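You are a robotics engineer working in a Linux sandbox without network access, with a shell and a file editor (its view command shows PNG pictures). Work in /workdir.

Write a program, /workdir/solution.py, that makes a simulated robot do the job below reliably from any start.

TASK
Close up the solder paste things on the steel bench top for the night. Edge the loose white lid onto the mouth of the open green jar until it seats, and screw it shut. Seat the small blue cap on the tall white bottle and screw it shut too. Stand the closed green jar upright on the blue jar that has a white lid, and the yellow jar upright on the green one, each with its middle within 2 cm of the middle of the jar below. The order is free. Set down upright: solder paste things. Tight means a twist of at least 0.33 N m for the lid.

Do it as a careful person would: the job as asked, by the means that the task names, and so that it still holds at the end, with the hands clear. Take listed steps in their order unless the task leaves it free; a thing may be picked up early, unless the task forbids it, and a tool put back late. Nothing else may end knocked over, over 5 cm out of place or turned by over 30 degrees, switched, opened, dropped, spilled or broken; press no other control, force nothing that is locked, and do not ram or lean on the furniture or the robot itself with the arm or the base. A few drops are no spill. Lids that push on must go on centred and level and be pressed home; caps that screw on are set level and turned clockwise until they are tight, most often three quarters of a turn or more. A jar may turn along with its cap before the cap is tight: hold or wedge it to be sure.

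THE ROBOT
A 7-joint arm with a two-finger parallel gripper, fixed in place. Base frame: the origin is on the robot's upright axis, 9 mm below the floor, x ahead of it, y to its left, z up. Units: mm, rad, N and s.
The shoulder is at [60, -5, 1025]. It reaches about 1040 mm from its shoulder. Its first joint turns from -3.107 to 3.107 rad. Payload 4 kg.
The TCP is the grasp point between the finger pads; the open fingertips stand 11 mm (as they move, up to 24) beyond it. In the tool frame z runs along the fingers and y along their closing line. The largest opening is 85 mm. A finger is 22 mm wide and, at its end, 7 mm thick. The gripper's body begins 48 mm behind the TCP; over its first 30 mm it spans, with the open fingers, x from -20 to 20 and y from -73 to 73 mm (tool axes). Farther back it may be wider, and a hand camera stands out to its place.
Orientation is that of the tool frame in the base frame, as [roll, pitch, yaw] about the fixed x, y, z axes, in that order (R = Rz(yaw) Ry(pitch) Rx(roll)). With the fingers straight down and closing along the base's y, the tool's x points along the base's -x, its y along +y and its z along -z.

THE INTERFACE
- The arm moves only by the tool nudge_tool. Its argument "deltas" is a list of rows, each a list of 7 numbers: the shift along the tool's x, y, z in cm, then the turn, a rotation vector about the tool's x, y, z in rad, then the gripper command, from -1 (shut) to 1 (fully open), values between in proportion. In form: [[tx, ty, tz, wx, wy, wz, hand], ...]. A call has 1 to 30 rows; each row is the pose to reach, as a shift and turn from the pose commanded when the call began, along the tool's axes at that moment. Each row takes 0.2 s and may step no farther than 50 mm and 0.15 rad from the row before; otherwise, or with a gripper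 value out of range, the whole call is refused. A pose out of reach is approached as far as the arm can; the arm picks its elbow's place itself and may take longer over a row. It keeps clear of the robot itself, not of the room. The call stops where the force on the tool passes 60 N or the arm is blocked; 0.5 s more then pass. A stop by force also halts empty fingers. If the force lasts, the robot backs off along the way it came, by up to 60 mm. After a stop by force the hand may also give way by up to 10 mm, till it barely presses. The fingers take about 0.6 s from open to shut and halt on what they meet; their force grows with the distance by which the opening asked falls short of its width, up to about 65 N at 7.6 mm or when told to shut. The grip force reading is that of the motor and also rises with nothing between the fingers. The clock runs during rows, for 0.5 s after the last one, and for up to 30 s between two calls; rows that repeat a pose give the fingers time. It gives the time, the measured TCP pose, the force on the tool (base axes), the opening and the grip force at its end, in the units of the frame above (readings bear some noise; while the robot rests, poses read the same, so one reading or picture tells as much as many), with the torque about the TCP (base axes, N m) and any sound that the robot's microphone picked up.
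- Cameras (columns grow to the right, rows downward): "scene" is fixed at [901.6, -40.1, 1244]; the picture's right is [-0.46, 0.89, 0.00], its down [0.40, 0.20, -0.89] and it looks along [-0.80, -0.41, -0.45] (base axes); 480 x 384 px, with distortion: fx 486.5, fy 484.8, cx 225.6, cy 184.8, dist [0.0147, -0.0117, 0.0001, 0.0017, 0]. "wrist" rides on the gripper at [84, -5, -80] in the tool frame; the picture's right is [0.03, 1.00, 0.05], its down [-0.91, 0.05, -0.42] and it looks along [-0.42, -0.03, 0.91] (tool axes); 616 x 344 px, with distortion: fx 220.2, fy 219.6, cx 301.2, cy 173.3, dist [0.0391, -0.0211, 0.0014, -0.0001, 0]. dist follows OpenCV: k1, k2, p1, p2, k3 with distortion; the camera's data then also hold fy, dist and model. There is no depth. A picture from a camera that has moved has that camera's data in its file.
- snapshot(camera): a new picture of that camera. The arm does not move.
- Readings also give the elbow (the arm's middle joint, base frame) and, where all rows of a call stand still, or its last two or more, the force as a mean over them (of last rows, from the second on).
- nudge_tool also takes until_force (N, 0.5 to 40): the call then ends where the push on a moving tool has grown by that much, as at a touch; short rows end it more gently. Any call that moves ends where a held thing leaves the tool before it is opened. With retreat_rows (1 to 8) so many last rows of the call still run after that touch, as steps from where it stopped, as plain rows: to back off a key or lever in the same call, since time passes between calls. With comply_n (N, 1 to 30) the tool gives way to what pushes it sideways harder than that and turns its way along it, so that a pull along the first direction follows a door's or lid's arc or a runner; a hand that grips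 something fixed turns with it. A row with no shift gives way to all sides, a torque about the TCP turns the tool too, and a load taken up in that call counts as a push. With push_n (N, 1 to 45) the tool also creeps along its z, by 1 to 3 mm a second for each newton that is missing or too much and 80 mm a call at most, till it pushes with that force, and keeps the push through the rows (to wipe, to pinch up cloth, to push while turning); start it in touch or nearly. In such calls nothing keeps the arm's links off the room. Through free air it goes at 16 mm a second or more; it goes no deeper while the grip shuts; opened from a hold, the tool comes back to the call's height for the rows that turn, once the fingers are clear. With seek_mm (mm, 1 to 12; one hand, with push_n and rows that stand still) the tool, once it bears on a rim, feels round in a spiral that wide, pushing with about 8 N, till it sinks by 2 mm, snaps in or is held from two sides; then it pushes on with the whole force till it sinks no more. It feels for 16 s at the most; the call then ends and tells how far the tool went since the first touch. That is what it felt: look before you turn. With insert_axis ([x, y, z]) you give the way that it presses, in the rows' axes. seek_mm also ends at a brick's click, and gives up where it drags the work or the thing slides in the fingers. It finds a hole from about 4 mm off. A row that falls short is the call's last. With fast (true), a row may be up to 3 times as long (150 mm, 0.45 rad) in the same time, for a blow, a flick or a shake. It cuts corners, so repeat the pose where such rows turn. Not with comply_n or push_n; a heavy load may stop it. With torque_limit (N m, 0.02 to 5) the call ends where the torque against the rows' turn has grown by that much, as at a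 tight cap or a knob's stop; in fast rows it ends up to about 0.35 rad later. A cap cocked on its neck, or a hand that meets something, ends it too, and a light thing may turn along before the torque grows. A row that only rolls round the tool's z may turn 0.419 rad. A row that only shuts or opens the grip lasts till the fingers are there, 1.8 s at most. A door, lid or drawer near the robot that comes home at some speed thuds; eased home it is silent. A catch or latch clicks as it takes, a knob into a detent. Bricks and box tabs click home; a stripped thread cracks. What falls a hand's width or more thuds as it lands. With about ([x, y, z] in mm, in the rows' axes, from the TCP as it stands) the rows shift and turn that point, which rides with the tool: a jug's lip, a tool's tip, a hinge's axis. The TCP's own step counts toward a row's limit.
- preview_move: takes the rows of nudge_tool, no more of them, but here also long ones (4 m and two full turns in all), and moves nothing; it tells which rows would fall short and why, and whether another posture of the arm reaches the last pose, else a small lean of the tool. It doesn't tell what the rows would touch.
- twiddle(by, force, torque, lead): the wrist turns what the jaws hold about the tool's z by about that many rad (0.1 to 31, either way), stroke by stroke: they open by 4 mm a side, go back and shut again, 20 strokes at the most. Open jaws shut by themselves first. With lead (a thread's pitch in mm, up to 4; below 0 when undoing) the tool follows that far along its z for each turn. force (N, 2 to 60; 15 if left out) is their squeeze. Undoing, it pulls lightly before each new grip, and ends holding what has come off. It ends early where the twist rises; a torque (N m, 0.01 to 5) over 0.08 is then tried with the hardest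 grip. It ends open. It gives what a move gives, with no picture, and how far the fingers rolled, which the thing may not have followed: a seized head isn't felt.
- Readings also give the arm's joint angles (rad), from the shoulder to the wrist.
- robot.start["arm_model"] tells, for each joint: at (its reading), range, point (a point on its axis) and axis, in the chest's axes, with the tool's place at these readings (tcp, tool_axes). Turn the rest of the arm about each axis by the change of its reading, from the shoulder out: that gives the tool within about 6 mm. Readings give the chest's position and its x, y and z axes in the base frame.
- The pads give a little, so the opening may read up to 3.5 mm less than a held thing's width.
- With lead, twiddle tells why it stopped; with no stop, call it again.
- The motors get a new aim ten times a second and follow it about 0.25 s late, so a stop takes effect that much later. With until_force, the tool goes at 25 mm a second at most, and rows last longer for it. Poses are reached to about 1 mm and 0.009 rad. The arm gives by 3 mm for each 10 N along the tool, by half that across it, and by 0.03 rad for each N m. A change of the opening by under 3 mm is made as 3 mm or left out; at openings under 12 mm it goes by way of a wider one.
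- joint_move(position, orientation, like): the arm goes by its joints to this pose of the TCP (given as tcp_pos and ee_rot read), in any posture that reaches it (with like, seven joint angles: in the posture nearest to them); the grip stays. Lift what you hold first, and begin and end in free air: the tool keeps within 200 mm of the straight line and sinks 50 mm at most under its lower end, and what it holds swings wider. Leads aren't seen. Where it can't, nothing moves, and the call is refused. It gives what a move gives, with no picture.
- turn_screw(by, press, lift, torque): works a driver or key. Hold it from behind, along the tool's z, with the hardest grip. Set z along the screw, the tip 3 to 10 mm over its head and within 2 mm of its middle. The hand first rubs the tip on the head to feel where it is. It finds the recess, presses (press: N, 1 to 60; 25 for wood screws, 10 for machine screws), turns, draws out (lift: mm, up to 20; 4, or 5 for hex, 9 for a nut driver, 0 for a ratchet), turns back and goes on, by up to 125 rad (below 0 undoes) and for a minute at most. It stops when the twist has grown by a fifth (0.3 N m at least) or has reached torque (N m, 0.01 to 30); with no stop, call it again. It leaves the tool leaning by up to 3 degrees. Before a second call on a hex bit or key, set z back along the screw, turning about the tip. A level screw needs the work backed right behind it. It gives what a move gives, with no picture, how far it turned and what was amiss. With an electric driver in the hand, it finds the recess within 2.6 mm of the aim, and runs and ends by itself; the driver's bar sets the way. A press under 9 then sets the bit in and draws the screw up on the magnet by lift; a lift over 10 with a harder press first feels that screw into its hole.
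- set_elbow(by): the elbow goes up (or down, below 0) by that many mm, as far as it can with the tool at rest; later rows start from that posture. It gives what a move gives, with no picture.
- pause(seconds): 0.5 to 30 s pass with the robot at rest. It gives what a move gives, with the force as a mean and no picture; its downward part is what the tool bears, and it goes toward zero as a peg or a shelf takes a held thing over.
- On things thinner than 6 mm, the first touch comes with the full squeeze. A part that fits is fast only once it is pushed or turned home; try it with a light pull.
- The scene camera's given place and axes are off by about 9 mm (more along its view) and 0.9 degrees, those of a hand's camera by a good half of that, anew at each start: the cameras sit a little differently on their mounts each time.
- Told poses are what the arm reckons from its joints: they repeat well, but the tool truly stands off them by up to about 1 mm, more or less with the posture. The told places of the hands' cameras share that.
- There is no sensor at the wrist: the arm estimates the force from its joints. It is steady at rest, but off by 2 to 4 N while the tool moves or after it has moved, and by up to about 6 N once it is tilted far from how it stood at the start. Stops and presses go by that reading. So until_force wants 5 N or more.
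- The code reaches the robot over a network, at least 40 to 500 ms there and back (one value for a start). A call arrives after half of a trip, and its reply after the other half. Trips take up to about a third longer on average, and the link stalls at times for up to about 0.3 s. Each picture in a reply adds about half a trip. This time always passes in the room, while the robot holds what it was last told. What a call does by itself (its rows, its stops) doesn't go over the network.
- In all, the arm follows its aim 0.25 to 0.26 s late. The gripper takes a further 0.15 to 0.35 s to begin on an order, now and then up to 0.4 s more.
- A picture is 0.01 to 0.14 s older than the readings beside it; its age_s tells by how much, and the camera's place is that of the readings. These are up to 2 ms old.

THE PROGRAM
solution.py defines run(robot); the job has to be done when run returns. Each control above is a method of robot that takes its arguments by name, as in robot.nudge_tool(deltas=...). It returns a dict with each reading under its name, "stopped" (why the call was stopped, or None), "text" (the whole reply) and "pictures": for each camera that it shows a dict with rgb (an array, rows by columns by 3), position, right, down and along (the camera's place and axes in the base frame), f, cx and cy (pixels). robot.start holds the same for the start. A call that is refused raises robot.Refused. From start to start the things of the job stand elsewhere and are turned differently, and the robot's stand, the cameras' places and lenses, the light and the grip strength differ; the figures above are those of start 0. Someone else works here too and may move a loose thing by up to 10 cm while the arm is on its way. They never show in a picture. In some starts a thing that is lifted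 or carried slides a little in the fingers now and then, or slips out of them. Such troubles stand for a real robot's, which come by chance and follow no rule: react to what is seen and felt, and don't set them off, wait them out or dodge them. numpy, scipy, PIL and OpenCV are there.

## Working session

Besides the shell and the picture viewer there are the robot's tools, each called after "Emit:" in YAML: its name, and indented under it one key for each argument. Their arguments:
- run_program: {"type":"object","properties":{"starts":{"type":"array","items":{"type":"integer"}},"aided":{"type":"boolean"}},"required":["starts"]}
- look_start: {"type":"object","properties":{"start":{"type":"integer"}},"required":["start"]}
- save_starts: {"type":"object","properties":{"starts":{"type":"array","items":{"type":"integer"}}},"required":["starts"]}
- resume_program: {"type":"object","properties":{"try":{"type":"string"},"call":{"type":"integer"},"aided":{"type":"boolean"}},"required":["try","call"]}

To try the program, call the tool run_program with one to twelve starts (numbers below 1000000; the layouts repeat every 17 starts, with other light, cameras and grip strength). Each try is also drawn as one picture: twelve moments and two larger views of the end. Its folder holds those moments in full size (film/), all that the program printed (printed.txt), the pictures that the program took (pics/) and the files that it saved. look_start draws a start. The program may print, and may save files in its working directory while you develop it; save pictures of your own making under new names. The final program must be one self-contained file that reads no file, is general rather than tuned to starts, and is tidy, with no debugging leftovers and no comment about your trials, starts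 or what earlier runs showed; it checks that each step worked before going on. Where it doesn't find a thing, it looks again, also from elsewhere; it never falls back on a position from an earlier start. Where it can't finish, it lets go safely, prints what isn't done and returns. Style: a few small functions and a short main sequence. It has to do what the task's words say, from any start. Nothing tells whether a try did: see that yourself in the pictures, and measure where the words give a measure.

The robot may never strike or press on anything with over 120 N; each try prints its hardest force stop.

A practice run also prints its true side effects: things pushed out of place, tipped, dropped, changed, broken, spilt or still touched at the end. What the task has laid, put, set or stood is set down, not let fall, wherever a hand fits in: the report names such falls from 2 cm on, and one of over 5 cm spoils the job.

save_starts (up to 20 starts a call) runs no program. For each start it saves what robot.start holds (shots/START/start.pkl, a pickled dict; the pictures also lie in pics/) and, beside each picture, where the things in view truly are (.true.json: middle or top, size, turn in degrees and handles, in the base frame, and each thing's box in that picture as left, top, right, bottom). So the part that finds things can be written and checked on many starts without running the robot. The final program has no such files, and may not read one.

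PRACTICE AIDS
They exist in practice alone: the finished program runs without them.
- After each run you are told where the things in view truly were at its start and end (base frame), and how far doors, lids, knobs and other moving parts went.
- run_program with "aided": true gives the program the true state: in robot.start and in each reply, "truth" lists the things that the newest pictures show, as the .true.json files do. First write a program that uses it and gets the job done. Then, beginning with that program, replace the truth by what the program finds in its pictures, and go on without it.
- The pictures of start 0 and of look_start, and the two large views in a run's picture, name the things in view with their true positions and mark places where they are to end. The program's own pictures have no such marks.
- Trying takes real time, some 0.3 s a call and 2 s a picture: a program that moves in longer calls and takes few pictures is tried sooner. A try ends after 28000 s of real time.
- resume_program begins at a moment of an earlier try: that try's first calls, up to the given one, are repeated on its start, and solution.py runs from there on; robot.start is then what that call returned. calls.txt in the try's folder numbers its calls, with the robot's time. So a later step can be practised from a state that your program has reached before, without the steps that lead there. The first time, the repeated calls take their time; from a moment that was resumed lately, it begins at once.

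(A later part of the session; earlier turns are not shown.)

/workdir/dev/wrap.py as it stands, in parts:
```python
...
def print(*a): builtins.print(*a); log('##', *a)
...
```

Emit:
run_program:
  starts: [3,9]
  aided: true

```text
start 3: the program ran to its end; ended at 2481 s after 1167 calls; force stops 0; side effects: old paste tipped; picture: runs/027_start3/film.png
truly, at the start (base frame, mm): solder paste jar middle [549.0, -444.0, 854.0], turned -145.0 degrees; alcohol bottle middle [234.0, -374.0, 921.0], turned 39.0 degrees; solder paste jar middle [559.0, -156.0, 854.0], turned -161.0 degrees; solder paste jar middle [646.0, -58.0, 854.0], turned 61.0 degrees; lid middle [355.0, -315.0, 828.0], turned 0.0 degrees; lid middle [559.0, -156.0, 887.0], turned -161.0 degrees; lid middle [470.0, -378.0, 825.0], turned 25.0 degrees; viscometer spindle middle [607.0, -574.0, 1071.0], turned to 0.0 degrees (shut 0.0, open 360.0); viscometer power switch middle [537.0, -509.0, 864.0], turned to 0.0 degrees (shut 0.0, open 90.0); lid middle [646.0, -58.0, 887.0], turned 61.0 degrees; viscometer head middle [643.0, -611.0, 1169.0], slid to 0.0 (shut 0.0, open 58.0); paste mixer start button middle [729.0, -238.0, 871.0], slid to -0.0 (shut 0.0, open 4.0)
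truly, at the end (base frame, mm): solder paste jar middle [549.0, -444.0, 854.0], turned -145.0 degrees; alcohol bottle middle [234.0, -374.0, 921.0], turned 39.0 degrees; solder paste jar middle [559.0, -156.0, 854.0], turned -161.0 degrees; solder paste jar middle [508.0, -253.0, 851.0], turned 55.0 degrees; lid middle [559.0, -156.0, 887.0], turned -161.0 degrees; lid middle [600.0, -109.0, 838.0], turned -130.0 degrees; lid middle [481.0, -234.0, 851.0], turned 55.0 degrees; paste mixer start button middle [729.0, -238.0, 871.0], slid to -0.0 (shut 0.0, open 4.0); paste mixer time dial middle [795.0, -158.0, 864.0], turned to 0.0 degrees (shut 0.0, open 180.0); lid middle [470.0, -378.0, 825.0], turned 25.0 degrees; paste mixer power switch middle [865.0, -83.0, 864.0], turned to 0.0 degrees (shut 0.0, open 90.0); spatulas drawer middle [496.0, -301.0, 645.0], slid to 0.0 (shut 0.0, open 374.0); paste spatula middle [405.0, -230.0, 625.0], turned -123.0 degrees; paste mixer lid middle [904.0, -260.0, 1032.0], turned to -0.0 degrees (shut 0.0, open 85.0)
truly, parts that move: viscometer spindle turns from 0 (shut) to 360 (open) degrees: 0 at the start, 0 to 0 on the way, 0 at the end; viscometer power switch turns from 0 (shut) to 90 (open) degrees: 0 at the start, 0 to 0 on the way, 0 at the end; viscometer head slides from 0 (shut) to 58 (open) mm: 0 at the start, 0 to 0 on the way, 0 at the end; paste mixer start button slides from 0 (shut) to 4 (open) mm: -0 at the start, -0 to -0 on the way, -0 at the end; paste mixer time dial turns from 0 (shut) to 180 (open) degrees: 0 at the start, 0 to 0 on the way, 0 at the end; paste mixer lid turns from 0 (shut) to 85 (open) degrees: -0 at the start, -0 to -0 on the way, -0 at the end; spatulas drawer slides from 0 (shut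) to 374 (open) mm: 0 at the start, 0 to 0 on the way, 0 at the end; paste mixer power switch turns from 0 (shut) to 90 (open) degrees: 0 at the start, 0 to 0 on the way, 0 at the end
CRAMP yellow jar blue jar 372 [ 502. -258.  817.]
RIGHTED True
SETUP FAILED the yellow jar is not under the hand
RIGHTED True
CRAMP cap blue jar 729 [631. -65. 817.]
Trouble: the cap is not standing where it was.
Trouble: the cap had to be rolled clear.
Trouble: the cap is not standing where it was.
Trouble: the cap had to be rolled clear.
Trouble: the cap is not standing where it was.
Trouble: the cap had to be rolled clear.
Trouble: the cap is not standing where it was.
Trouble: the cap had to be rolled clear.
Trouble: the cap is not standing where it was.
Trouble: the cap had to be rolled clear.
Trouble: the cap is not standing where it was.
Trouble: the cap had to be rolled clear.
Trouble: the cap is not standing where it was.
Trouble: the cap had to be rolled clear.
Trouble: the cap is not standing where it was.
RIGHTED False

start 9: the program ran to its end; ended at 1000 s after 571 calls; force stops 0; side effects: none; picture: runs/027_start9/film.png
truly, at the start (base frame, mm): solder paste jar middle [357.0, -497.0, 881.0], turned -1.0 degrees; alcohol bottle middle [-2.0, -459.0, 950.0], turned 172.0 degrees; solder paste jar middle [426.0, -368.0, 881.0], turned -177.0 degrees; solder paste jar middle [556.0, -374.0, 881.0], turned -6.0 degrees; lid middle [426.0, -368.0, 915.0], turned -177.0 degrees; lid middle [556.0, -374.0, 915.0], turned -6.0 degrees; lid middle [162.0, -375.0, 855.0], turned 19.0 degrees; paste mixer start button middle [441.0, -571.0, 898.0], slid to -0.0 (shut 0.0, open 4.0); paste mixer time dial middle [546.0, -552.0, 892.0], turned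 to 0.0 degrees (shut 0.0, open 180.0); lid middle [217.0, -513.0, 851.0], turned 48.0 degrees
truly, at the end (base frame, mm): solder paste jar middle [357.0, -497.0, 881.0], turned -1.0 degrees; alcohol bottle middle [-2.0, -459.0, 950.0], turned 172.0 degrees; solder paste jar middle [426.0, -368.0, 881.0], turned -177.0 degrees; solder paste jar middle [279.0, -403.0, 881.0], turned 30.0 degrees; lid middle [144.0, -401.0, 855.0], turned -128.0 degrees; lid middle [279.0, -403.0, 915.0], turned 30.0 degrees; lid middle [217.0, -513.0, 851.0], turned 48.0 degrees; spatulas drawer middle [218.0, -462.0, 667.0], slid to 0.0 (shut 0.0, open 384.0); paste spatula middle [194.0, -340.0, 645.0], turned -170.0 degrees; lid middle [426.0, -368.0, 915.0], turned -177.0 degrees; paste mixer start button middle [441.0, -571.0, 898.0], slid to -0.0 (shut 0.0, open 4.0); viscometer spindle middle [120.0, -750.0, 1104.0], turned to 0.0 degrees (shut 0.0, open 360.0); paste mixer time dial middle [546.0, -552.0, 892.0], turned to 0.0 degrees (shut 0.0, open 180.0)
truly, parts that move: paste mixer start button slides from 0 (shut) to 4 (open) mm: -0 at the start, -0 to -0 on the way, -0 at the end; paste mixer time dial turns from 0 (shut) to 180 (open) degrees: 0 at the start, 0 to 0 on the way, 0 at the end; paste mixer lid turns from 0 (shut) to 85 (open) degrees: -0 at the start, -0 to -0 on the way, -0 at the end; paste mixer power switch turns from 0 (shut) to 90 (open) degrees: 0 at the start, 0 to 0 on the way, 0 at the end; viscometer spindle turns from 0 (shut) to 360 (open) degrees: 0 at the start, 0 to 0 on the way, 0 at the end; viscometer power switch turns from 0 (shut) to 90 (open) degrees: 0 at the start, 0 to 0 on the way, 0 at the end; viscometer head slides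 from 0 (shut) to 59 (open) mm: 0 at the start, 0 to 0 on the way, 0 at the end; spatulas drawer slides from 0 (shut) to 384 (open) mm: 0 at the start, 0 to 0 on the way, 0 at the end
CRAMP yellow jar blue jar 443 [ 317. -412.  843.]
SETUP FAILED the yellow jar is not in the fingers
Trouble: the yellow jar is not standing where it was.
RIGHTED True
CRAMP yellow jar bottle 1180 [ 130. -477.  843.]
Trouble: the yellow jar is not standing where it was.
Trouble: the yellow jar had to be rolled clear.
RIGHTED True
SETUP FAILED the hand did not get to its place
Trouble: the hand did not get to its place.
RIGHTED True
```

```bash
cd /workdir && cp dev/sol_v5.py solution.py && wc -l dev/sol.py && grep -n "##\|FALLEN\|TRUE\|CATCH\|pinpoint\|search \(cap\|yellow\)\|feel_top \[" runs/027_start3/log.txt | sed -n 14,110p | cut -c1-150
```

```text
954 dev/sol.py
35:   search yellow jar 0.97 [645.  -57.5 817.4] err [-1.   0.5  3.8]
39:   search cap 0.94 [ 355.  -315.   817.4] err [ 0.    0.   -0.11]
44:   pinpoint yellow jar [645.  -57.5 894.8] [ 0.4 -0.8  0. ] err [-0.6 -0.3  3.8]
48:   pinpoint yellow jar [645.4 -58.3 894.8] [0.4 0.4 0. ] err [-0.2  0.1  3.8]
78:## CRAMP yellow jar blue jar 372 [ 502. -258.  817.]
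105:   TRUE 25 te jar [ 508. -253.  851.] tilt 90 rel [78.1 -5.6 97.8]
106:   TRUE 25 lid [ 481. -234.  851.] tilt 90 rel [68.7 26.  97.7]
107:   pinpoint yellow jar [ 502.11 -257.61  894.8 ] [9.2 0.4 0. ] err [ 3.31 -4.21 -4.2 ]
110:   pinpoint yellow jar [ 511.31 -257.21  894.8 ] [1.6 0.4 0. ] err [ 4.91 -3.81 -4.2 ]
111:## RIGHTED True
115:   pinpoint yellow jar [ 512.91 -256.81  894.8 ] [0.4 0.4 0. ] err [ 5.31 -3.41 -4.2 ]
119:   pinpoint yellow jar [ 513.31 -256.41  894.8 ] None 
120:## SETUP FAILED the yellow jar is not under the hand
126:   pinpoint yellow jar [ 513.31 -256.41  894.8 ] [0.  0.4 0. ] err [ 5.31 -3.01 -4.2 ]
127:## RIGHTED True
132:   pinpoint cap [ 355.   -315.    839.89] [0.  0.4 0. ] err [ 0.    0.4  -0.11]
137:   pinpoint cap [ 355.   -314.6   839.89] [ 0.4 -0.8  0. ] err [ 0.4  -0.4  -0.11]
158:## CRAMP cap blue jar 729 [631. -65. 817.]
188:   TRUE 32 lid [ 595. -111.  838.] tilt 90 rel [68.2 53.6 55. ]
189:   pinpoint cap [629.91 -65.04 839.89] None 
190:## Trouble: the cap is not standing where it was.
195:   search yellow jar 0.60 [ 502.5 -262.5  817.4] err [-5.5 -9.5 -4.2]
199:   search cap 0.66 [ 595.  -110.   817.4] 
200:   FALLEN cap 0.7195376426581668 [ 593.91 -109.04  817.4 ] [ 0.79 -0.61  0.  ]
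202:   CATCH [ 594. -109.  817.] 5698 [ 593.91 -109.04  851.71    2.62    0.      0.  ]
203:   CATCH [ 581. -125.  817.] 8074 [ 581.34 -125.42  851.71   -0.38    0.      0.  ]
204:   CATCH [606. -93. 817.] 2819 [606.47 -92.67 851.71   2.62   0.     0.  ]
212:## Trouble: the cap had to be rolled clear.
217:   TRUE 53 lid [ 598. -108.  838.] tilt 90 rel [-313.3 -147.6  283.8]
221:   search cap 0.77 [ 600.  -107.5  817.4] 
226:   pinpoint cap [ 600.   -107.5   839.89] None 
227:## Trouble: the cap is not standing where it was.
232:   search yellow jar 0.61 [ 502.5 -262.5  817.4] err [-5.5 -9.5 -4.2]
236:   search cap 0.68 [ 600.  -107.5  817.4] 
237:   FALLEN cap 0.7680403723957041 [ 596.  -107.5  817.4] [ 0.79 -0.61  0.  ]
239:   CATCH [ 596. -108.  817.] 5474 [ 596.   -107.5   851.71    2.62    0.      0.  ]
240:   CATCH [ 583. -124.  817.] 7703 [ 583.43 -123.88  851.71   -0.5     0.      0.  ]
241:   CATCH [609. -91. 817.] 2474 [608.57 -91.12 851.71   2.62   0.     0.  ]
249:## Trouble: the cap had to be rolled clear.
254:   TRUE 92 lid [ 600. -106.  838.] tilt 90 rel [-313.  -144.3  282.4]
258:   search cap 0.78 [ 602.5 -105.   817.4] 
263:   pinpoint cap [ 602.5  -105.    839.89] None 
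264:## Trouble: the cap is not standing where it was.
269:   search yellow jar 0.61 [ 502.5 -265.   817.4] err [ -5.5 -12.   -4.2]
273:   search cap 0.67 [ 602.5 -105.   817.4] 
274:   FALLEN cap 0.7532309286183207 [ 598.5 -105.   817.4] [-0.79  0.61  0.  ]
276:   CATCH [ 598. -105.  817.] 5172 [ 598.5  -105.    851.71    2.62    0.      0.  ]
277:   CATCH [611. -89. 817.] 2220 [611.07 -88.62 851.71  -0.5    0.     0.  ]
285:## Trouble: the cap had to be rolled clear.
293:   search cap 0.78 [ 597.5 -110.   817.4] 
298:   pinpoint cap [ 597.5  -110.    839.89] None 
299:## Trouble: the cap is not standing where it was.
304:   search yellow jar 0.61 [ 502.5 -262.5  817.4] err [-5.5 -9.5 -4.2]
308:   search cap 0.65 [ 595.  -110.   817.4] 
309:   FALLEN cap 0.7302868670119687 [ 597.5 -110.   817.4] [ 0.79 -0.61  0.  ]
311:   CATCH [ 598. -110.  817.] 5519 [ 597.5  -110.    851.71    2.75    0.      0.  ]
312:   CATCH [ 585. -126.  817.] 7624 [ 584.93 -126.38  851.71   -0.38    0.      0.  ]
313:   CATCH [610. -94. 817.] 2576 [610.07 -93.62 851.71  -0.5    0.     0.  ]
321:## Trouble: the cap had to be rolled clear.
329:   search cap 0.78 [ 600.  -110.   817.4] 
334:   pinpoint cap [ 600.   -110.    839.89] None 
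335:## Trouble: the cap is not standing where it was.
340:   search yellow jar 0.60 [ 502.5 -262.5  817.4] err [-5.5 -9.5 -4.2]
344:   search cap 0.66 [ 597.5 -110.   817.4] 
345:   FALLEN cap 0.7521276696438527 [ 596.  -110.   817.4] [ 0.79 -0.61  0.  ]
347:   CATCH [ 596. -110.  817.] 5625 [ 596.   -110.    851.71    2.75    0.      0.  ]
348:   CATCH [ 583. -126.  817.] 7823 [ 583.43 -126.38  851.71   -0.38    0.      0.  ]
349:   CATCH [609. -94. 817.] 2734 [608.57 -93.62 851.71  -0.5    0.     0.  ]
357:## Trouble: the cap had to be rolled clear.
365:   search cap 0.78 [ 600.  -110.   817.4] 
370:   pinpoint cap [ 600.   -110.    839.89] None 
371:## Trouble: the cap is not standing where it was.
376:   search yellow jar 0.61 [ 502.5 -262.5  817.4] err [-5.5 -9.5 -4.2]
380:   search cap 0.64 [ 600.  -107.5  817.4] 
381:   FALLEN cap 0.7824575839170882 [ 600.  -110.   817.4] [ 0.79 -0.61  0.  ]
383:   CATCH [ 600. -110.  817.] 5421 [ 600.   -110.    851.71   -0.5     0.      0.  ]
384:   CATCH [ 587. -126.  817.] 7301 [ 587.43 -126.38  851.71   -0.38    0.      0.  ]
385:   CATCH [613. -94. 817.] 2424 [612.57 -93.62 851.71  -0.5    0.     0.  ]
393:## Trouble: the cap had to be rolled clear.
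401:   search cap 0.78 [ 600.  -107.5  817.4] 
406:   pinpoint cap [ 600.   -107.5   839.89] None 
407:## Trouble: the cap is not standing where it was.
412:   search yellow jar 0.60 [ 502.5 -262.5  817.4] err [-5.5 -9.5 -4.2]
416:   search cap 0.65 [ 600.  -107.5  817.4] 
417:   FALLEN cap 0.7368573237002054 [ 600.  -111.5  817.4] [ 0.79 -0.61  0.  ]
419:   CATCH [ 600. -112.  817.] 5422 [ 600.   -111.5   851.71    2.75    0.      0.  ]
420:   CATCH [ 587. -128.  817.] 7298 [ 587.43 -127.88  851.71   -0.38    0.      0.  ]
421:   CATCH [613. -95. 817.] 2511 [612.57 -95.12 851.71  -0.5    0.     0.  ]
429:## Trouble: the cap had to be rolled clear.
437:   search cap 0.77 [ 602.5 -110.   817.4] 
442:   pinpoint cap [ 602.5  -110.    839.89] None 
443:## Trouble: the cap is not standing where it was.
447:## RIGHTED False
```

```bash
cd /workdir && grep -n "##\|FALLEN\|TRUE\|CATCH\|roll>" runs/027_start9/log.txt | cut -c1-190
```

```text
80:## CRAMP yellow jar blue jar 443 [ 317. -412.  843.]
90:## SETUP FAILED the yellow jar is not in the fingers
96:   TRUE 25 te jar [ 293. -379.  877.] tilt 91 rel [ 57.3 -17.2 103.3]
97:   TRUE 25 lid [ 310. -350.  876.] tilt 91 rel [ 28.6 -34.8 104.2]
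99:## Trouble: the yellow jar is not standing where it was.
104:   FALLEN yellow jar 0.8079402300814841 [ 296.3  -376.7   842.88] [0.5  0.87 0.  ]
110:   CATCH [ 296. -377.  843.] 0 [ 296.3  -376.7   885.72   -1.12    0.      0.  ]
111:   CATCH [ 327. -394.  843.] 15 [ 326.71 -394.26  885.72    2.      0.      0.  ]
112:   CATCH [ 266. -359.  843.] 0 [ 265.89 -359.14  885.72   -1.      0.      0.  ]
114:   CATCH [ 296. -377.  843.] 0 [ 296.3  -376.7   885.72   -1.12    0.      0.  ]
147:   TRUE 45 te jar [ 269. -381.  881.] tilt 0 rel [ 77.2  -9.9 100.4]
148:   TRUE 45 lid [ 269. -381.  915.] tilt 0 rel [ 77.4 -10.   66.4]
150:## RIGHTED True
181:## CRAMP yellow jar bottle 1180 [ 130. -477.  843.]
209:   TRUE 48 te jar [ 109. -477.  878.] tilt 90 rel [ 80.   11.7 103.7]
210:   TRUE 48 lid [ 112. -444.  878.] tilt 90 rel [ 46.9  12.1 103.6]
212:## Trouble: the yellow jar is not standing where it was.
217:   FALLEN yellow jar 0.7080248639434343 [ 109.59 -473.42  842.88] [0.13 0.99 0.  ]
223:   CATCH [ 110. -473.  843.] 2175 [ 110.21 -469.11  884.38   -0.25    0.     -0.6 ]
224:   CATCH [ 144. -478.  843.] 79 [ 144.4  -478.01  885.72   -0.38    0.      0.  ]
225:t564 put_right>stand_up>roll_clear>roll>touch>grip 1 398.3 207.2 1188.7 | 1.57 -0.452 0.002 F 0.4 -0.4 1.6 Tz 0.24 w 0.0 g 35.1 q7 1.94 ez 1433 
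226:t593 put_right>stand_up>roll_clear>roll>touch>travel>move 30 127.8 -408.1 1005.2 | 1.60 -0.040 0.412 F 1.7 0.8 -1.1 Tz 0.12 w 0.0 g 35.8 q7 1.19 ez 1424 
227:t597 put_right>stand_up>roll_clear>roll>touch>travel>move 3 101.8 -469.9 988.8 | 1.61 -0.001 0.449 F 0.8 0.5 1.0 Tz 0.0 w 0.0 g 34.9 q7 1.26 ez 1395 
228:t598 put_right>stand_up>roll_clear>roll>touch>travel>move 1 102.0 -469.3 961.1 | 1.60 -0.001 0.450 F 1.5 -0.6 0.8 Tz -0.01 w 0.0 g 35.0 q7 1.23 ez 1389 
229:t600 put_right>stand_up>roll_clear>roll>touch>move 2 101.6 -469.3 934.1 | 1.59 -0.001 0.450 F 0.0 -0.9 3.2 Tz -0.01 w 0.0 g 35.3 q7 1.19 ez 1381 stopped in row 2: the force on the tool c
230:t604 put_right>stand_up>roll_clear>roll>move 3 189.4 -480.3 934.2 | 1.60 0.004 0.447 F 0.8 0.0 -0.3 Tz 0.12 w 0.0 g 35.1 q7 1.21 ez 1370 
231:t606 put_right>stand_up>roll_clear>roll>move 2 189.6 -480.2 964.5 | 1.60 0.003 0.447 F 2.4 -0.4 -0.5 Tz -0.04 w 0.0 g 35.3 q7 1.24 ez 1378 
232:## Trouble: the yellow jar had to be rolled clear.
237:   TRUE 68 te jar [ 148. -480.  877.] tilt 91 rel [-362.2  205.8  245. ]
238:   TRUE 69 lid [ 151. -446.  876.] tilt 91 rel [-299.1  246.9  228. ]
239:   FALLEN yellow jar 0.6373961848881031 [ 149.59 -477.42  842.88] [0.13 0.99 0.  ]
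245:   CATCH [ 150. -477.  843.] 79 [ 149.59 -477.42  885.72   -0.38    0.      0.  ]
246:   CATCH [ 184. -482.  843.] 79 [ 184.4  -482.01  885.72   -0.38    0.      0.  ]
247:   CATCH [ 115. -473.  843.] 1695 [ 115.35 -468.52  884.38   -0.25    0.     -0.6 ]
249:   CATCH [ 150. -477.  843.] 79 [ 149.59 -477.42  885.72   -0.38    0.      0.  ]
283:   TRUE 87 te jar [ 279. -403.  881.] tilt 0 rel [ 78.1 -11.   99.7]
284:   TRUE 87 lid [ 279. -403.  915.] tilt 0 rel [ 78.1 -10.8  65.7]
286:## RIGHTED True
319:## SETUP FAILED the hand did not get to its place
330:   CATCH [ 144. -394.  843.] 0 [ 143.75 -394.1   877.66   -0.25    0.      0.  ]
331:   CATCH [ 165. -395.  843.] 115 [ 164.92 -387.29  875.3    -0.25    0.     -0.6 ]
333:   CATCH [ 144. -394.  843.] 0 [ 143.75 -394.1   877.66   -0.25    0.      0.  ]
354:## Trouble: the hand did not get to its place.
361:   TRUE 90 lid [ 144. -401.  855.] tilt 0 rel [-10.6 -80.1 275. ]
395:## RIGHTED True
```

```bash
cd /workdir && sed -n 205,211p runs/027_start3/log.txt | cut -c1-230; sed -n 278,284p runs/027_start3/log.txt | cut -c1-230;  echo; sed -n 296,395p runs/027_start9/log.txt | grep -v "search\|CATCH\|pic " | sed 's/put_right>stand_up>//; s/_cramp>//' | cut -c1-250
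```

```text
t592 put_right>stand_up>roll_clear>roll>touch>grip 1 -186.1 -320.2 1155.6 | -1.57 0.456 0.000 F -3.1 -1.0 -0.2 Tz 0.39 w 0.0 g 24.1 q7 -1.93 ez 1432 
t620 put_right>stand_up>roll_clear>roll>touch>travel>move 30 418.2 -153.0 1060.2 | -1.92 0.105 -0.460 F -0.7 2.2 0.9 Tz 0.41 w 0.0 g 24.1 q7 -2.55 ez 1414 
t629 put_right>stand_up>roll_clear>roll>touch>travel>move 9 598.7 -100.3 1029.8 | -2.02 -0.001 -0.599 F -2.6 0.5 -0.7 Tz 0.5 w 0.0 g 24.2 q7 -2.31 ez 1277 
t635 put_right>stand_up>roll_clear>roll>touch>travel>move 5 600.4 -100.8 904.7 | -2.03 0.000 -0.599 F -0.6 0.5 -0.3 Tz 0.31 w 0.0 g 24.5 q7 -2.50 ez 1247 
t637 put_right>stand_up>roll_clear>roll>touch>move 2 599.9 -101.2 882.7 | -2.02 0.000 -0.599 F -0.5 0.7 2.2 Tz 0.27 w 0.0 g 20.5 q7 -2.52 ez 1240 stopped in row 2: the force on the tool changed by as much a
t640 put_right>stand_up>roll_clear>roll>move 2 631.1 -60.2 882.7 | -2.02 0.000 -0.606 F -2.1 0.7 1.4 Tz 0.36 w 0.0 g 23.9 q7 -2.44 ez 1215 
t641 put_right>stand_up>roll_clear>roll>move 2 630.9 -60.1 912.7 | -2.02 0.000 -0.604 F -1.4 0.7 -1.8 Tz 0.31 w 0.0 g 24.1 q7 -2.40 ez 1227 
t1160 put_right>stand_up>roll_clear>roll>touch>grip 1 -186.5 -320.0 1156.4 | -1.57 0.451 0.003 F 0.1 0.2 2.2 Tz 0.25 w 0.0 g 24.7 q7 -1.89 ez 1434 
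t1190 put_right>stand_up>roll_clear>roll>touch>travel>move 30 451.5 -143.9 1002.5 | -1.93 0.085 -0.243 F -1.3 0.4 1.2 Tz 0.25 w 0.0 g 24.0 q7 -2.46 ez 1411 
t1197 put_right>stand_up>roll_clear>roll>touch>travel>move 7 599.5 -101.2 969.3 | -2.01 -0.008 -0.302 F -2.1 1.9 0.7 Tz 0.29 w 0.0 g 24.2 q7 -2.41 ez 1311 
t1200 put_right>stand_up>roll_clear>roll>touch>travel>move 3 601.0 -102.7 907.9 | -2.01 0.001 -0.297 F 0.0 0.3 3.0 Tz 0.27 w 0.0 g 23.8 q7 -2.47 ez 1295 
t1203 put_right>stand_up>roll_clear>roll>touch>move 2 601.6 -101.1 882.8 | -2.01 0.004 -0.302 F -0.4 1.8 1.4 Tz 0.27 w 0.0 g 24.3 q7 -2.51 ez 1286 stopped in row 2: the force on the tool changed by as much a
t1206 put_right>stand_up>roll_clear>roll>move 2 632.0 -61.2 882.4 | -2.01 0.003 -0.303 F -0.1 0.6 0.6 Tz 0.13 w 0.0 g 24.5 q7 -2.46 ez 1268 
t1207 put_right>stand_up>roll_clear>roll>move 2 632.1 -61.3 912.9 | -2.01 0.005 -0.302 F -1.6 1.3 -1.5 Tz 0.2 w 0.0 g 24.1 q7 -2.44 ez 1277 

t811 pick>grasp>move 2 162.0 -374.9 867.8 | -2.75 -0.002 -0.005 F 0.5 -0.8 -0.1 Tz 0.1 w 62.4 g 0.0 q7 -2.53 ez 1405 
t812 pick>grasp>grip 1 162.1 -374.8 868.0 | -2.75 -0.002 -0.004 F 0.6 -0.9 0.1 Tz 0.09 w 42.0 g 25.7 q7 -2.53 ez 1405 
t813 pick>grasp>move 1 162.2 -374.6 894.0 | -2.76 -0.002 0.007 F 0.8 -0.2 -1.2 Tz 0.0 w 42.0 g 26.2 q7 -2.55 ez 1414 
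t814 set_down>travel>move 2 143.9 -393.6 893.6 | -2.75 -0.001 -0.005 F 0.8 -0.6 0.5 Tz 0.11 w 42.0 g 25.5 q7 -2.53 ez 1408 
t816 set_down>lower>move 2 144.1 -393.5 868.0 | -2.75 0.004 -0.003 F 0.5 0.6 1.1 Tz 0.16 w 42.0 g 26.0 q7 -2.51 ez 1400 stopped in row 2: the force on the tool changed by as much a
t818 set_down>let_go>grip 1 144.1 -393.6 868.0 | -2.75 0.004 -0.003 F 0.6 0.1 0.6 Tz 0.17 w 61.9 g 0.0 q7 -2.51 ez 1399 
t818 set_down>let_go>move 2 143.8 -394.2 912.7 | -2.75 0.004 -0.002 F 1.5 0.4 0.1 Tz 0.08 w 61.9 g 0.1 q7 -2.55 ez 1413 
t820 set_down>let_go>grip 1 143.8 -394.3 912.5 | -2.75 0.004 -0.002 F 1.5 0.4 0.2 Tz 0.05 w 85.1 g 0.0 q7 -2.55 ez 1412 
t821 turn_over>approach>grip 1 143.8 -394.3 912.5 | -2.75 0.004 -0.002 F 1.4 0.3 0.2 Tz 0.06 w 73.1 g 0.0 q7 -2.55 ez 1412 
t823 turn_over>approach>travel>move 6 132.8 -344.3 1085.2 | -2.75 0.006 0.000 F 1.2 -0.7 1.5 Tz 0.05 w 73.1 g 0.0 q7 -2.69 ez 1443 
t828 turn_over>approach>travel>move 23 120.7 -326.8 1083.2 | -0.22 0.006 0.565 F 1.2 0.0 0.1 Tz 0.29 w 73.1 g 0.1 q7 -0.03 ez 1401 
t836 turn_over>approach>travel>move 7 140.4 -444.1 938.5 | -0.22 -0.006 0.561 F 1.3 -0.4 1.9 Tz 0.34 w 73.1 g 0.0 q7 -0.03 ez 1300 
t837 turn_over>approach>settle>move 1 141.6 -443.8 938.7 | -0.23 0.004 0.558 F 1.1 0.4 1.3 Tz 0.35 w 73.1 g 0.0 q7 -0.03 ez 1301 
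t841 turn_over>grasp>move 3 144.1 -400.5 869.4 | -0.25 0.003 0.560 F -0.1 -0.1 2.1 Tz 0.12 w 73.1 g 0.0 q7 0.01 ez 1305 
t842 turn_over>grasp>settle>move 1 142.7 -401.7 870.5 | -0.24 -0.006 0.560 F 1.1 0.2 1.1 Tz 0.17 w 73.1 g 0.2 q7 0.00 ez 1305 
t842 turn_over>grasp>settle>move 1 143.6 -401.9 870.8 | -0.24 0.003 0.561 F 0.4 -0.1 0.5 Tz 0.15 w 73.1 g 0.1 q7 0.01 ez 1305 
t843 turn_over>grasp>settle>move 1 143.8 -400.9 869.8 | -0.25 0.003 0.561 F 0.1 -0.1 1.2 Tz 0.15 w 73.1 g 0.1 q7 0.01 ez 1305 
t845 turn_over>grasp>grip 1 143.8 -400.9 869.8 | -0.24 -0.006 0.560 F 0.3 0.1 0.9 Tz 0.16 w 42.0 g 25.6 q7 0.00 ez 1305 
t846 turn_over>grasp>move 1 143.6 -400.9 895.5 | -0.25 0.003 0.559 F 0.7 0.4 -0.3 Tz 0.14 w 42.0 g 25.5 q7 -0.00 ez 1316 
t848 turn_over>travel>move 12 143.7 -387.1 896.4 | -0.25 -0.001 -0.646 F 1.3 -0.6 -0.4 Tz -0.13 w 42.0 g 25.9 q7 -0.47 ez 1424  out of reach, approached as far as the arm can: row 10 (row 10: joint 4 at its end (1 is at the shoulder); sho
t849 turn_over>lower>settle>move 3 143.7 -387.4 896.4 | -0.25 -0.001 -0.644 F 1.4 -0.5 -0.3 Tz -0.12 w 42.0 g 26.1 q7 -0.47 ez 1424  out of reach, approached as far as the arm can: row 1 (row 1: joint 4 at its end (1 is at the shoulder); short
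t850 turn_over>lower>settle>move 3 143.7 -387.4 896.4 | -0.25 -0.001 -0.644 F 1.3 -0.5 -0.3 Tz -0.11 w 42.0 g 26.2 q7 -0.47 ez 1424  out of reach, approached as far as the arm can: row 1 (row 1: joint 4 at its end (1 is at the shoulder); short
t851 turn_over>lower>settle>move 3 143.7 -387.4 896.4 | -0.25 -0.001 -0.644 F 1.3 -0.6 -0.4 Tz -0.13 w 42.0 g 25.6 q7 -0.47 ez 1424  out of reach, approached as far as the arm can: row 1 (row 1: joint 4 at its end (1 is at the shoulder); short
## SETUP FAILED the hand did not get to its place
   RES free_spot [] [ 143.75 -394.1   842.88]
t854 free_hand>move 2 144.0 -387.5 926.3 | -0.26 -0.001 -0.644 F 1.9 0.3 -0.8 Tz -0.19 w 42.0 g 25.6 q7 -0.38 ez 1434 
t861 free_hand>set_down>travel>move 2 135.9 -352.6 926.4 | -0.25 -0.000 -0.644 F 1.6 -1.2 0.2 Tz -0.22 w 42.0 g 25.7 q7 1.00 ez 1444  out of reach, approached as far as the arm can: row 2 (row 2: joint 4 at its end (1 is at the shoulder); short
t867 free_hand>set_down>travel>move 28 133.5 -345.2 897.1 | -2.75 -0.003 0.566 F 0.2 -1.9 0.8 Tz 0.04 w 42.0 g 26.2 q7 0.17 ez 1421 
t869 free_hand>set_down>travel>move 2 142.8 -393.6 896.1 | -2.75 0.001 0.555 F 0.6 0.2 1.1 Tz 0.03 w 42.0 g 25.6 q7 0.12 ez 1415 
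t870 free_hand>set_down>lower>settle>move 1 144.0 -393.9 897.0 | -2.75 0.001 0.554 F -0.4 -0.2 1.0 Tz 0.11 w 42.0 g 25.1 q7 0.13 ez 1415 
t872 free_hand>set_down>lower>move 2 144.0 -394.7 869.8 | -2.75 0.000 0.567 F 1.8 0.5 1.6 Tz 0.02 w 42.0 g 25.7 q7 -0.04 ez 1409 stopped in row 2: the force on the tool changed by as much a
t873 free_hand>set_down>let_go>grip 1 143.9 -394.2 869.8 | -2.75 0.000 0.567 F 0.7 -0.3 0.0 Tz 0.03 w 61.9 g 0.0 q7 -0.04 ez 1410 
t874 free_hand>set_down>let_go>move 2 130.0 -375.1 907.2 | -2.72 0.001 0.565 F 1.6 -0.1 -0.1 Tz -0.11 w 61.9 g 0.1 q7 -0.06 ez 1413 
t875 free_hand>set_down>let_go>grip 1 130.2 -374.9 907.2 | -2.72 0.001 0.567 F 0.8 0.4 0.0 Tz -0.08 w 85.1 g 0.0 q7 -0.06 ez 1413 
   RES free_spot [] [ 145.25 -394.29  842.88]
t885 turn_over>approach>grip 1 130.2 -375.0 907.2 | -2.72 0.001 0.567 F 0.8 0.4 0.0 Tz -0.09 w 73.1 g 0.1 q7 -0.06 ez 1413 
t887 turn_over>approach>travel>move 3 121.8 -326.9 942.3 | -2.73 -0.000 0.562 F 1.3 0.0 1.4 Tz -0.1 w 73.1 g 0.0 q7 -0.31 ez 1392 
t893 turn_over>approach>travel>move 24 117.9 -276.5 957.5 | -0.25 -0.002 -0.003 F 0.0 0.2 -0.5 Tz 0.15 w 73.1 g 0.1 q7 1.56 ez 1224 
t895 turn_over>approach>travel>move 5 143.6 -393.0 958.6 | -0.25 0.002 -0.002 F 0.4 0.7 0.3 Tz 0.0 w 73.1 g 0.1 q7 1.81 ez 1213 
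t896 turn_over>approach>settle>move 1 144.6 -394.2 957.4 | -0.25 0.002 0.000 F 0.4 0.1 1.2 Tz 0.01 w 73.1 g 0.1 q7 1.81 ez 1212 
t896 turn_over>approach>settle>move 1 143.5 -394.1 957.7 | -0.25 0.002 -0.002 F 1.6 -0.4 0.6 Tz 0.03 w 73.1 g 0.0 q7 1.81 ez 1212 
t900 turn_over>grasp>move 3 142.9 -393.6 877.6 | -0.25 0.001 0.009 F 0.4 0.4 2.1 Tz 0.14 w 73.1 g 0.1 q7 1.76 ez 1166 
t901 turn_over>grasp>settle>move 1 144.1 -394.6 877.5 | -0.25 -0.000 0.000 F 1.6 1.3 2.1 Tz 0.1 w 73.1 g 0.0 q7 1.75 ez 1168 
t903 turn_over>grasp>grip 1 144.0 -394.6 877.6 | -0.25 -0.000 0.000 F 1.4 1.4 2.2 Tz 0.11 w 42.0 g 26.0 q7 1.75 ez 1168 
t904 turn_over>grasp>move 1 144.4 -393.6 902.2 | -0.25 0.002 -0.005 F 0.5 0.2 0.6 Tz -0.01 w 42.0 g 25.7 q7 1.77 ez 1180 
t905 turn_over>travel>move 1 145.2 -394.4 902.5 | -0.25 -0.004 0.003 F 0.7 0.2 0.7 Tz -0.08 w 42.0 g 25.7 q7 1.77 ez 1181 
t907 turn_over>lower>move 2 144.9 -394.8 877.8 | -0.25 -0.004 0.003 F 1.2 0.0 2.3 Tz 0.15 w 42.0 g 26.1 q7 1.76 ez 1169 stopped in row 2: the force on the tool changed by as much a
t908 turn_over>let_go>grip 1 144.9 -394.8 877.8 | -0.25 -0.004 0.003 F 1.3 -0.2 1.7 Tz 0.16 w 62.4 g 0.0 q7 1.76 ez 1169 
t909 turn_over>let_go>move 2 145.1 -394.4 922.0 | -0.25 -0.002 0.002 F 1.1 0.1 0.1 Tz -0.11 w 62.4 g 0.1 q7 1.79 ez 1195 
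t910 turn_over>let_go>grip 1 145.2 -394.4 921.9 | -0.25 -0.004 0.002 F 1.0 0.0 0.2 Tz -0.12 w 85.1 g 0.0 q7 1.79 ez 1195 
t912 turn_over>approach>grip 1 145.2 -394.4 921.8 | -0.25 -0.004 0.002 F 1.0 0.1 0.2 Tz -0.11 w 73.1 g 0.1 q7 1.79 ez 1195 
t915 turn_over>approach>travel>move 11 147.4 -345.8 918.6 | -0.29 -0.003 -0.639 F 1.3 -0.7 0.7 Tz -0.07 w 73.1 g 0.0 q7 0.99 ez 1393  out of reach, approached as far as the arm can: row 8 (row 8: joint 4 at its end (1 is at the shoulder); short
t916 turn_over>approach>settle>move 4 147.4 -345.9 918.5 | -0.29 -0.001 -0.637 F 1.3 -0.7 0.8 Tz -0.07 w 73.1 g 0.0 q7 0.99 ez 1392  out of reach, approached as far as the arm can: row 1 (row 1: joint 4 at its end (1 is at the shoulder); short
t917 turn_over>approach>settle>move 4 148.1 -346.6 918.9 | -0.29 -0.002 -0.647 F 0.7 -0.2 0.5 Tz -0.07 w 73.1 g 0.1 q7 0.97 ez 1393  out of reach, approached as far as the arm can: row 1 (row 1: joint 4 at its end (1 is at the shoulder); short
t918 turn_over>approach>settle>move 4 148.3 -346.4 919.7 | -0.29 -0.003 -0.646 F 0.8 -0.1 0.4 Tz -0.09 w 73.1 g 0.1 q7 0.98 ez 1393  out of reach, approached as far as the arm can: row 1 (row 1: joint 4 at its end (1 is at the shoulder); short
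## Trouble: the hand did not get to its place.
t919 free_hand>let_go>grip 1 148.3 -346.4 919.8 | -0.29 -0.003 -0.646 F 0.8 -0.1 0.4 Tz -0.1 w 85.1 g 0.1 q7 0.98 ez 1393 
t920 free_hand>let_go>move 3 150.9 -303.2 978.0 | -0.34 -0.001 -0.647 F 1.2 -1.5 -0.3 Tz -0.13 w 85.1 g 0.0 q7 1.22 ez 1404 
t921 free_hand>let_go>grip 1 150.9 -303.1 977.9 | -0.34 -0.003 -0.647 F 1.0 -1.3 0.1 Tz -0.11 w 85.1 g 0.1 q7 1.22 ez 1404 
t926 look_around>sweep>travel>move 30 135.3 -375.1 1137.9 | 1.12 -0.344 -0.147 F 0.6 0.2 0.6 Tz 0.01 w 85.1 g 0.1 q7 3.06 ez 1256  out of reach, approached as far as the arm can: row 24 (row 24: joint 6, 7 at its end (1 is at the shoulder); 
t927 look_around>sweep>swing>move 13 127.7 -373.9 1138.2 | 1.12 -0.353 -0.149 F 1.7 -0.6 1.8 Tz -0.08 w 85.1 g 0.1 q7 3.06 ez 1256  out of reach, approached as far as the arm can: row 1 (row 1: joint 6, 7 at its end (1 is at the shoulder); sh
t928 look_around>sweep>move 13 120.8 -372.8 1139.0 | 1.13 -0.358 -0.150 F 2.1 -0.3 1.1 Tz -0.05 w 85.1 g 0.0 q7 3.05 ez 1256  out of reach, approached as far as the arm can: row 1 (row 1: joint 6, 7 at its end (1 is at the shoulder); sh
   TRUE 90 lid [ 144. -401.  855.] tilt 0 rel [-10.6 -80.1 275. ]
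t930 look_around>sweep>move 12 118.5 -373.4 1139.1 | 1.13 -0.358 -0.150 F 1.3 -0.9 1.1 Tz -0.06 w 85.1 g 0.0 q7 3.06 ez 1255  out of reach, approached as far as the arm can: row 1 (row 1: joint 6, 7 at its end (1 is at the shoulder); sh
t932 look_around>sweep>move 9 117.0 -372.8 1139.6 | 1.13 -0.368 -0.140 F 0.6 -1.2 0.8 Tz -0.05 w 85.1 g 0.0 q7 3.05 ez 1258  out of reach, approached as far as the arm can: row 1 (row 1: joint 6, 7 at its end (1 is at the shoulder); sh
t934 look_around>sweep>move 9 117.1 -372.9 1139.4 | 1.13 -0.368 -0.140 F 0.7 -1.3 0.6 Tz -0.07 w 85.1 g 0.1 q7 3.05 ez 1257  out of reach, approached as far as the arm can: row 1 (row 1: joint 6, 7 at its end (1 is at the shoulder); sh
t936 look_around>sweep>move 7 118.6 -373.1 1139.3 | 1.14 -0.377 -0.141 F 0.4 -1.2 0.6 Tz -0.03 w 85.1 g 0.1 q7 3.05 ez 1257  out of reach, approached as far as the arm can: row 1 (row 1: joint 6, 7 at its end (1 is at the shoulder); sh
t937 look_around>sweep>move 9 119.3 -373.3 1139.1 | 1.14 -0.377 -0.141 F -0.5 -1.1 0.9 Tz 0.06 w 85.1 g 0.0 q7 3.05 ez 1258  out of reach, approached as far as the arm can: row 1 (row 1: joint 6, 7 at its end (1 is at the shoulder); sh
t939 look_around>sweep>move 9 123.8 -372.3 1139.2 | 1.14 -0.375 -0.141 F 0.9 -0.3 1.3 Tz -0.11 w 85.1 g 0.1 q7 3.06 ez 1258  out of reach, approached as far as the arm can: row 1 (row 1: joint 6, 7 at its end (1 is at the shoulder); sh
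t941 look_around>sweep>move 12 126.7 -371.2 1139.6 | 1.14 -0.386 -0.141 F 0.8 -0.4 1.3 Tz -0.1 w 85.1 g 0.0 q7 3.06 ez 1260  out of reach, approached as far as the arm can: row 1 (row 1: joint 6, 7 at its end (1 is at the shoulder); sh
t943 look_around>sweep>move 12 136.2 -366.7 1140.6 | 1.14 -0.384 -0.144 F -0.5 -0.5 1.3 Tz 0.05 w 85.1 g 0.0 q7 3.06 ez 1261  out of reach, approached as far as the arm can: row 1 (row 1: joint 6, 7 at its end (1 is at the shoulder); sh
t945 look_around>sweep>move 15 146.4 -363.4 1140.8 | 1.15 -0.391 -0.137 F 0.4 -0.9 1.3 Tz 0.05 w 85.1 g 0.0 q7 3.06 ez 1261  out of reach, approached as far as the arm can: row 1 (row 1: joint 6, 7 at its end (1 is at the shoulder); sh
t947 look_around>sweep>move 15 155.8 -356.9 1141.2 | 1.15 -0.398 -0.138 F 0.5 -1.9 -0.1 Tz -0.01 w 85.1 g 0.1 q7 3.06 ez 1264  out of reach, approached as far as the arm can: row 1 (row 1: joint 6, 7 at its end (1 is at the shoulder); sh
t949 look_around>sweep>move 17 165.7 -351.6 1142.6 | 1.17 -0.398 -0.132 F -0.2 -0.9 0.1 Tz -0.03 w 85.1 g 0.0 q7 3.06 ez 1263  out of reach, approached as far as the arm can: row 1 (row 1: joint 6, 7 at its end (1 is at the shoulder); sh
t951 look_around>sweep>move 17 191.8 -328.4 1145.0 | 1.18 -0.407 -0.123 F 0.1 -1.0 -0.5 Tz 0.06 w 85.1 g 0.0 q7 3.06 ez 1269  out of reach, approached as far as the arm can: row 2 (row 2: joint 6, 7 at its end (1 is at the shoulder); sh
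t953 look_around>sweep>move 18 210.0 -313.2 1146.1 | 1.19 -0.415 -0.122 F 1.3 -2.1 0.5 Tz 0.11 w 85.1 g 0.0 q7 3.06 ez 1272  out of reach, approached as far as the arm can: row 2 (row 2: joint 6, 7 at its end (1 is at the shoulder); sh
t956 look_around>sweep>move 18 238.1 -277.4 1149.1 | 1.23 -0.416 -0.113 F 1.0 -1.5 1.3 Tz -0.01 w 85.1 g 0.1 q7 3.06 ez 1277  out of reach, approached as far as the arm can: row 3 (row 3: joint 6, 7 at its end (1 is at the shoulder); sh
t958 look_around>sweep>move 19 260.2 -248.9 1151.4 | 1.25 -0.423 -0.100 F 1.1 -1.5 0.1 Tz 0.06 w 85.1 g 0.1 q7 3.06 ez 1281  out of reach, approached as far as the arm can: row 2 (row 2: joint 6, 7 at its end (1 is at the shoulder); sh
t960 look_around>sweep>move 17 282.6 -205.9 1154.6 | 1.27 -0.430 -0.096 F -0.3 -1.0 1.0 Tz 0.06 w 85.1 g 0.1 q7 3.06 ez 1286  out of reach, approached as far as the arm can: row 3 (row 3: joint 6, 7 at its end (1 is at the shoulder); sh
t962 look_around>sweep>move 18 299.2 -171.7 1156.1 | 1.29 -0.435 -0.090 F -0.4 -1.6 1.1 Tz 0.22 w 85.1 g 0.1 q7 3.06 ez 1289  out of reach, approached as far as the arm can: row 2 (row 2: joint 6, 7 at its end (1 is at the shoulder); sh
t965 look_around>sweep>move 16 310.8 -123.2 1158.6 | 1.31 -0.439 -0.087 F 0.4 -0.7 1.1 Tz 0.09 w 85.1 g 0.1 q7 3.05 ez 1293  out of reach, approached as far as the arm can: row 3 (row 3: joint 6, 7 at its end (1 is at the shoulder); sh
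t989 put_right>locate>look_down_on>travel>move 23 94.1 -340.1 924.7 | 0.49 -0.007 0.000 F 1.3 1.3 1.6 Tz 0.25 w 85.1 g 0.0 q7 2.36 ez 1184 
   pinpoint cap [ 145.   -400.    866.08] [-0.4 -0.4  0. ] err [0.6  0.6  0.08]
t992 put_right>feel_top>touch>grip 1 94.2 -340.0 924.9 | 0.49 -0.007 0.000 F 1.3 1.3 1.5 Tz 0.22 w 0.0 g 34.7 q7 2.36 ez 1185 
t996 put_right>feel_top>touch>travel>move 3 144.3 -400.4 916.3 | 0.50 0.002 0.005 F 0.5 1.4 0.6 Tz 0.08 w 0.0 g 35.2 q7 2.52 ez 1168 
t998 put_right>feel_top>touch>move 2 144.7 -400.3 890.2 | 0.50 -0.001 -0.004 F 0.9 0.2 2.8 Tz 0.22 w 0.0 g 34.9 q7 2.50 ez 1155 stopped in row 2: the force on the tool changed by as much a
t999 put_right>feel_top>move 1 144.9 -400.2 916.2 | 0.50 -0.001 -0.004 F 1.3 0.2 -0.1 Tz -0.04 w 0.0 g 35.2 q7 2.52 ez 1173 
t1000 put_right>feel_top>grip 1 144.9 -400.3 916.2 | 0.50 -0.001 -0.004 F 1.3 0.3 -0.2 Tz -0.02 w 85.1 g 0.2 q7 2.52 ez 1173 
   RES feel_top [10] 866.2
## RIGHTED True
```

```bash
cd /workdir && cmp solution.py dev/sol_v5.py; python - <<'E'
import pickle,glob,numpy as np
s=pickle.load(open(glob.glob('shots/0/start.pkl')[0],'rb'))
m=s['arm_model']
for j in m['joints'] if 'joints' in m else m: print(j)
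E
grep -l FALLEN runs/*/log.txt; ls -la runs/*/pics.pkl | wc -l
```

```text
at
range
point
axis
slides
tcp
tool_axes
runs/018_start1/log.txt
runs/019_start22/log.txt
runs/019_start38/log.txt
runs/023_start4/log.txt
runs/023_start9/log.txt
runs/024_start103/log.txt
runs/027_start3/log.txt
runs/027_start9/log.txt
80
```

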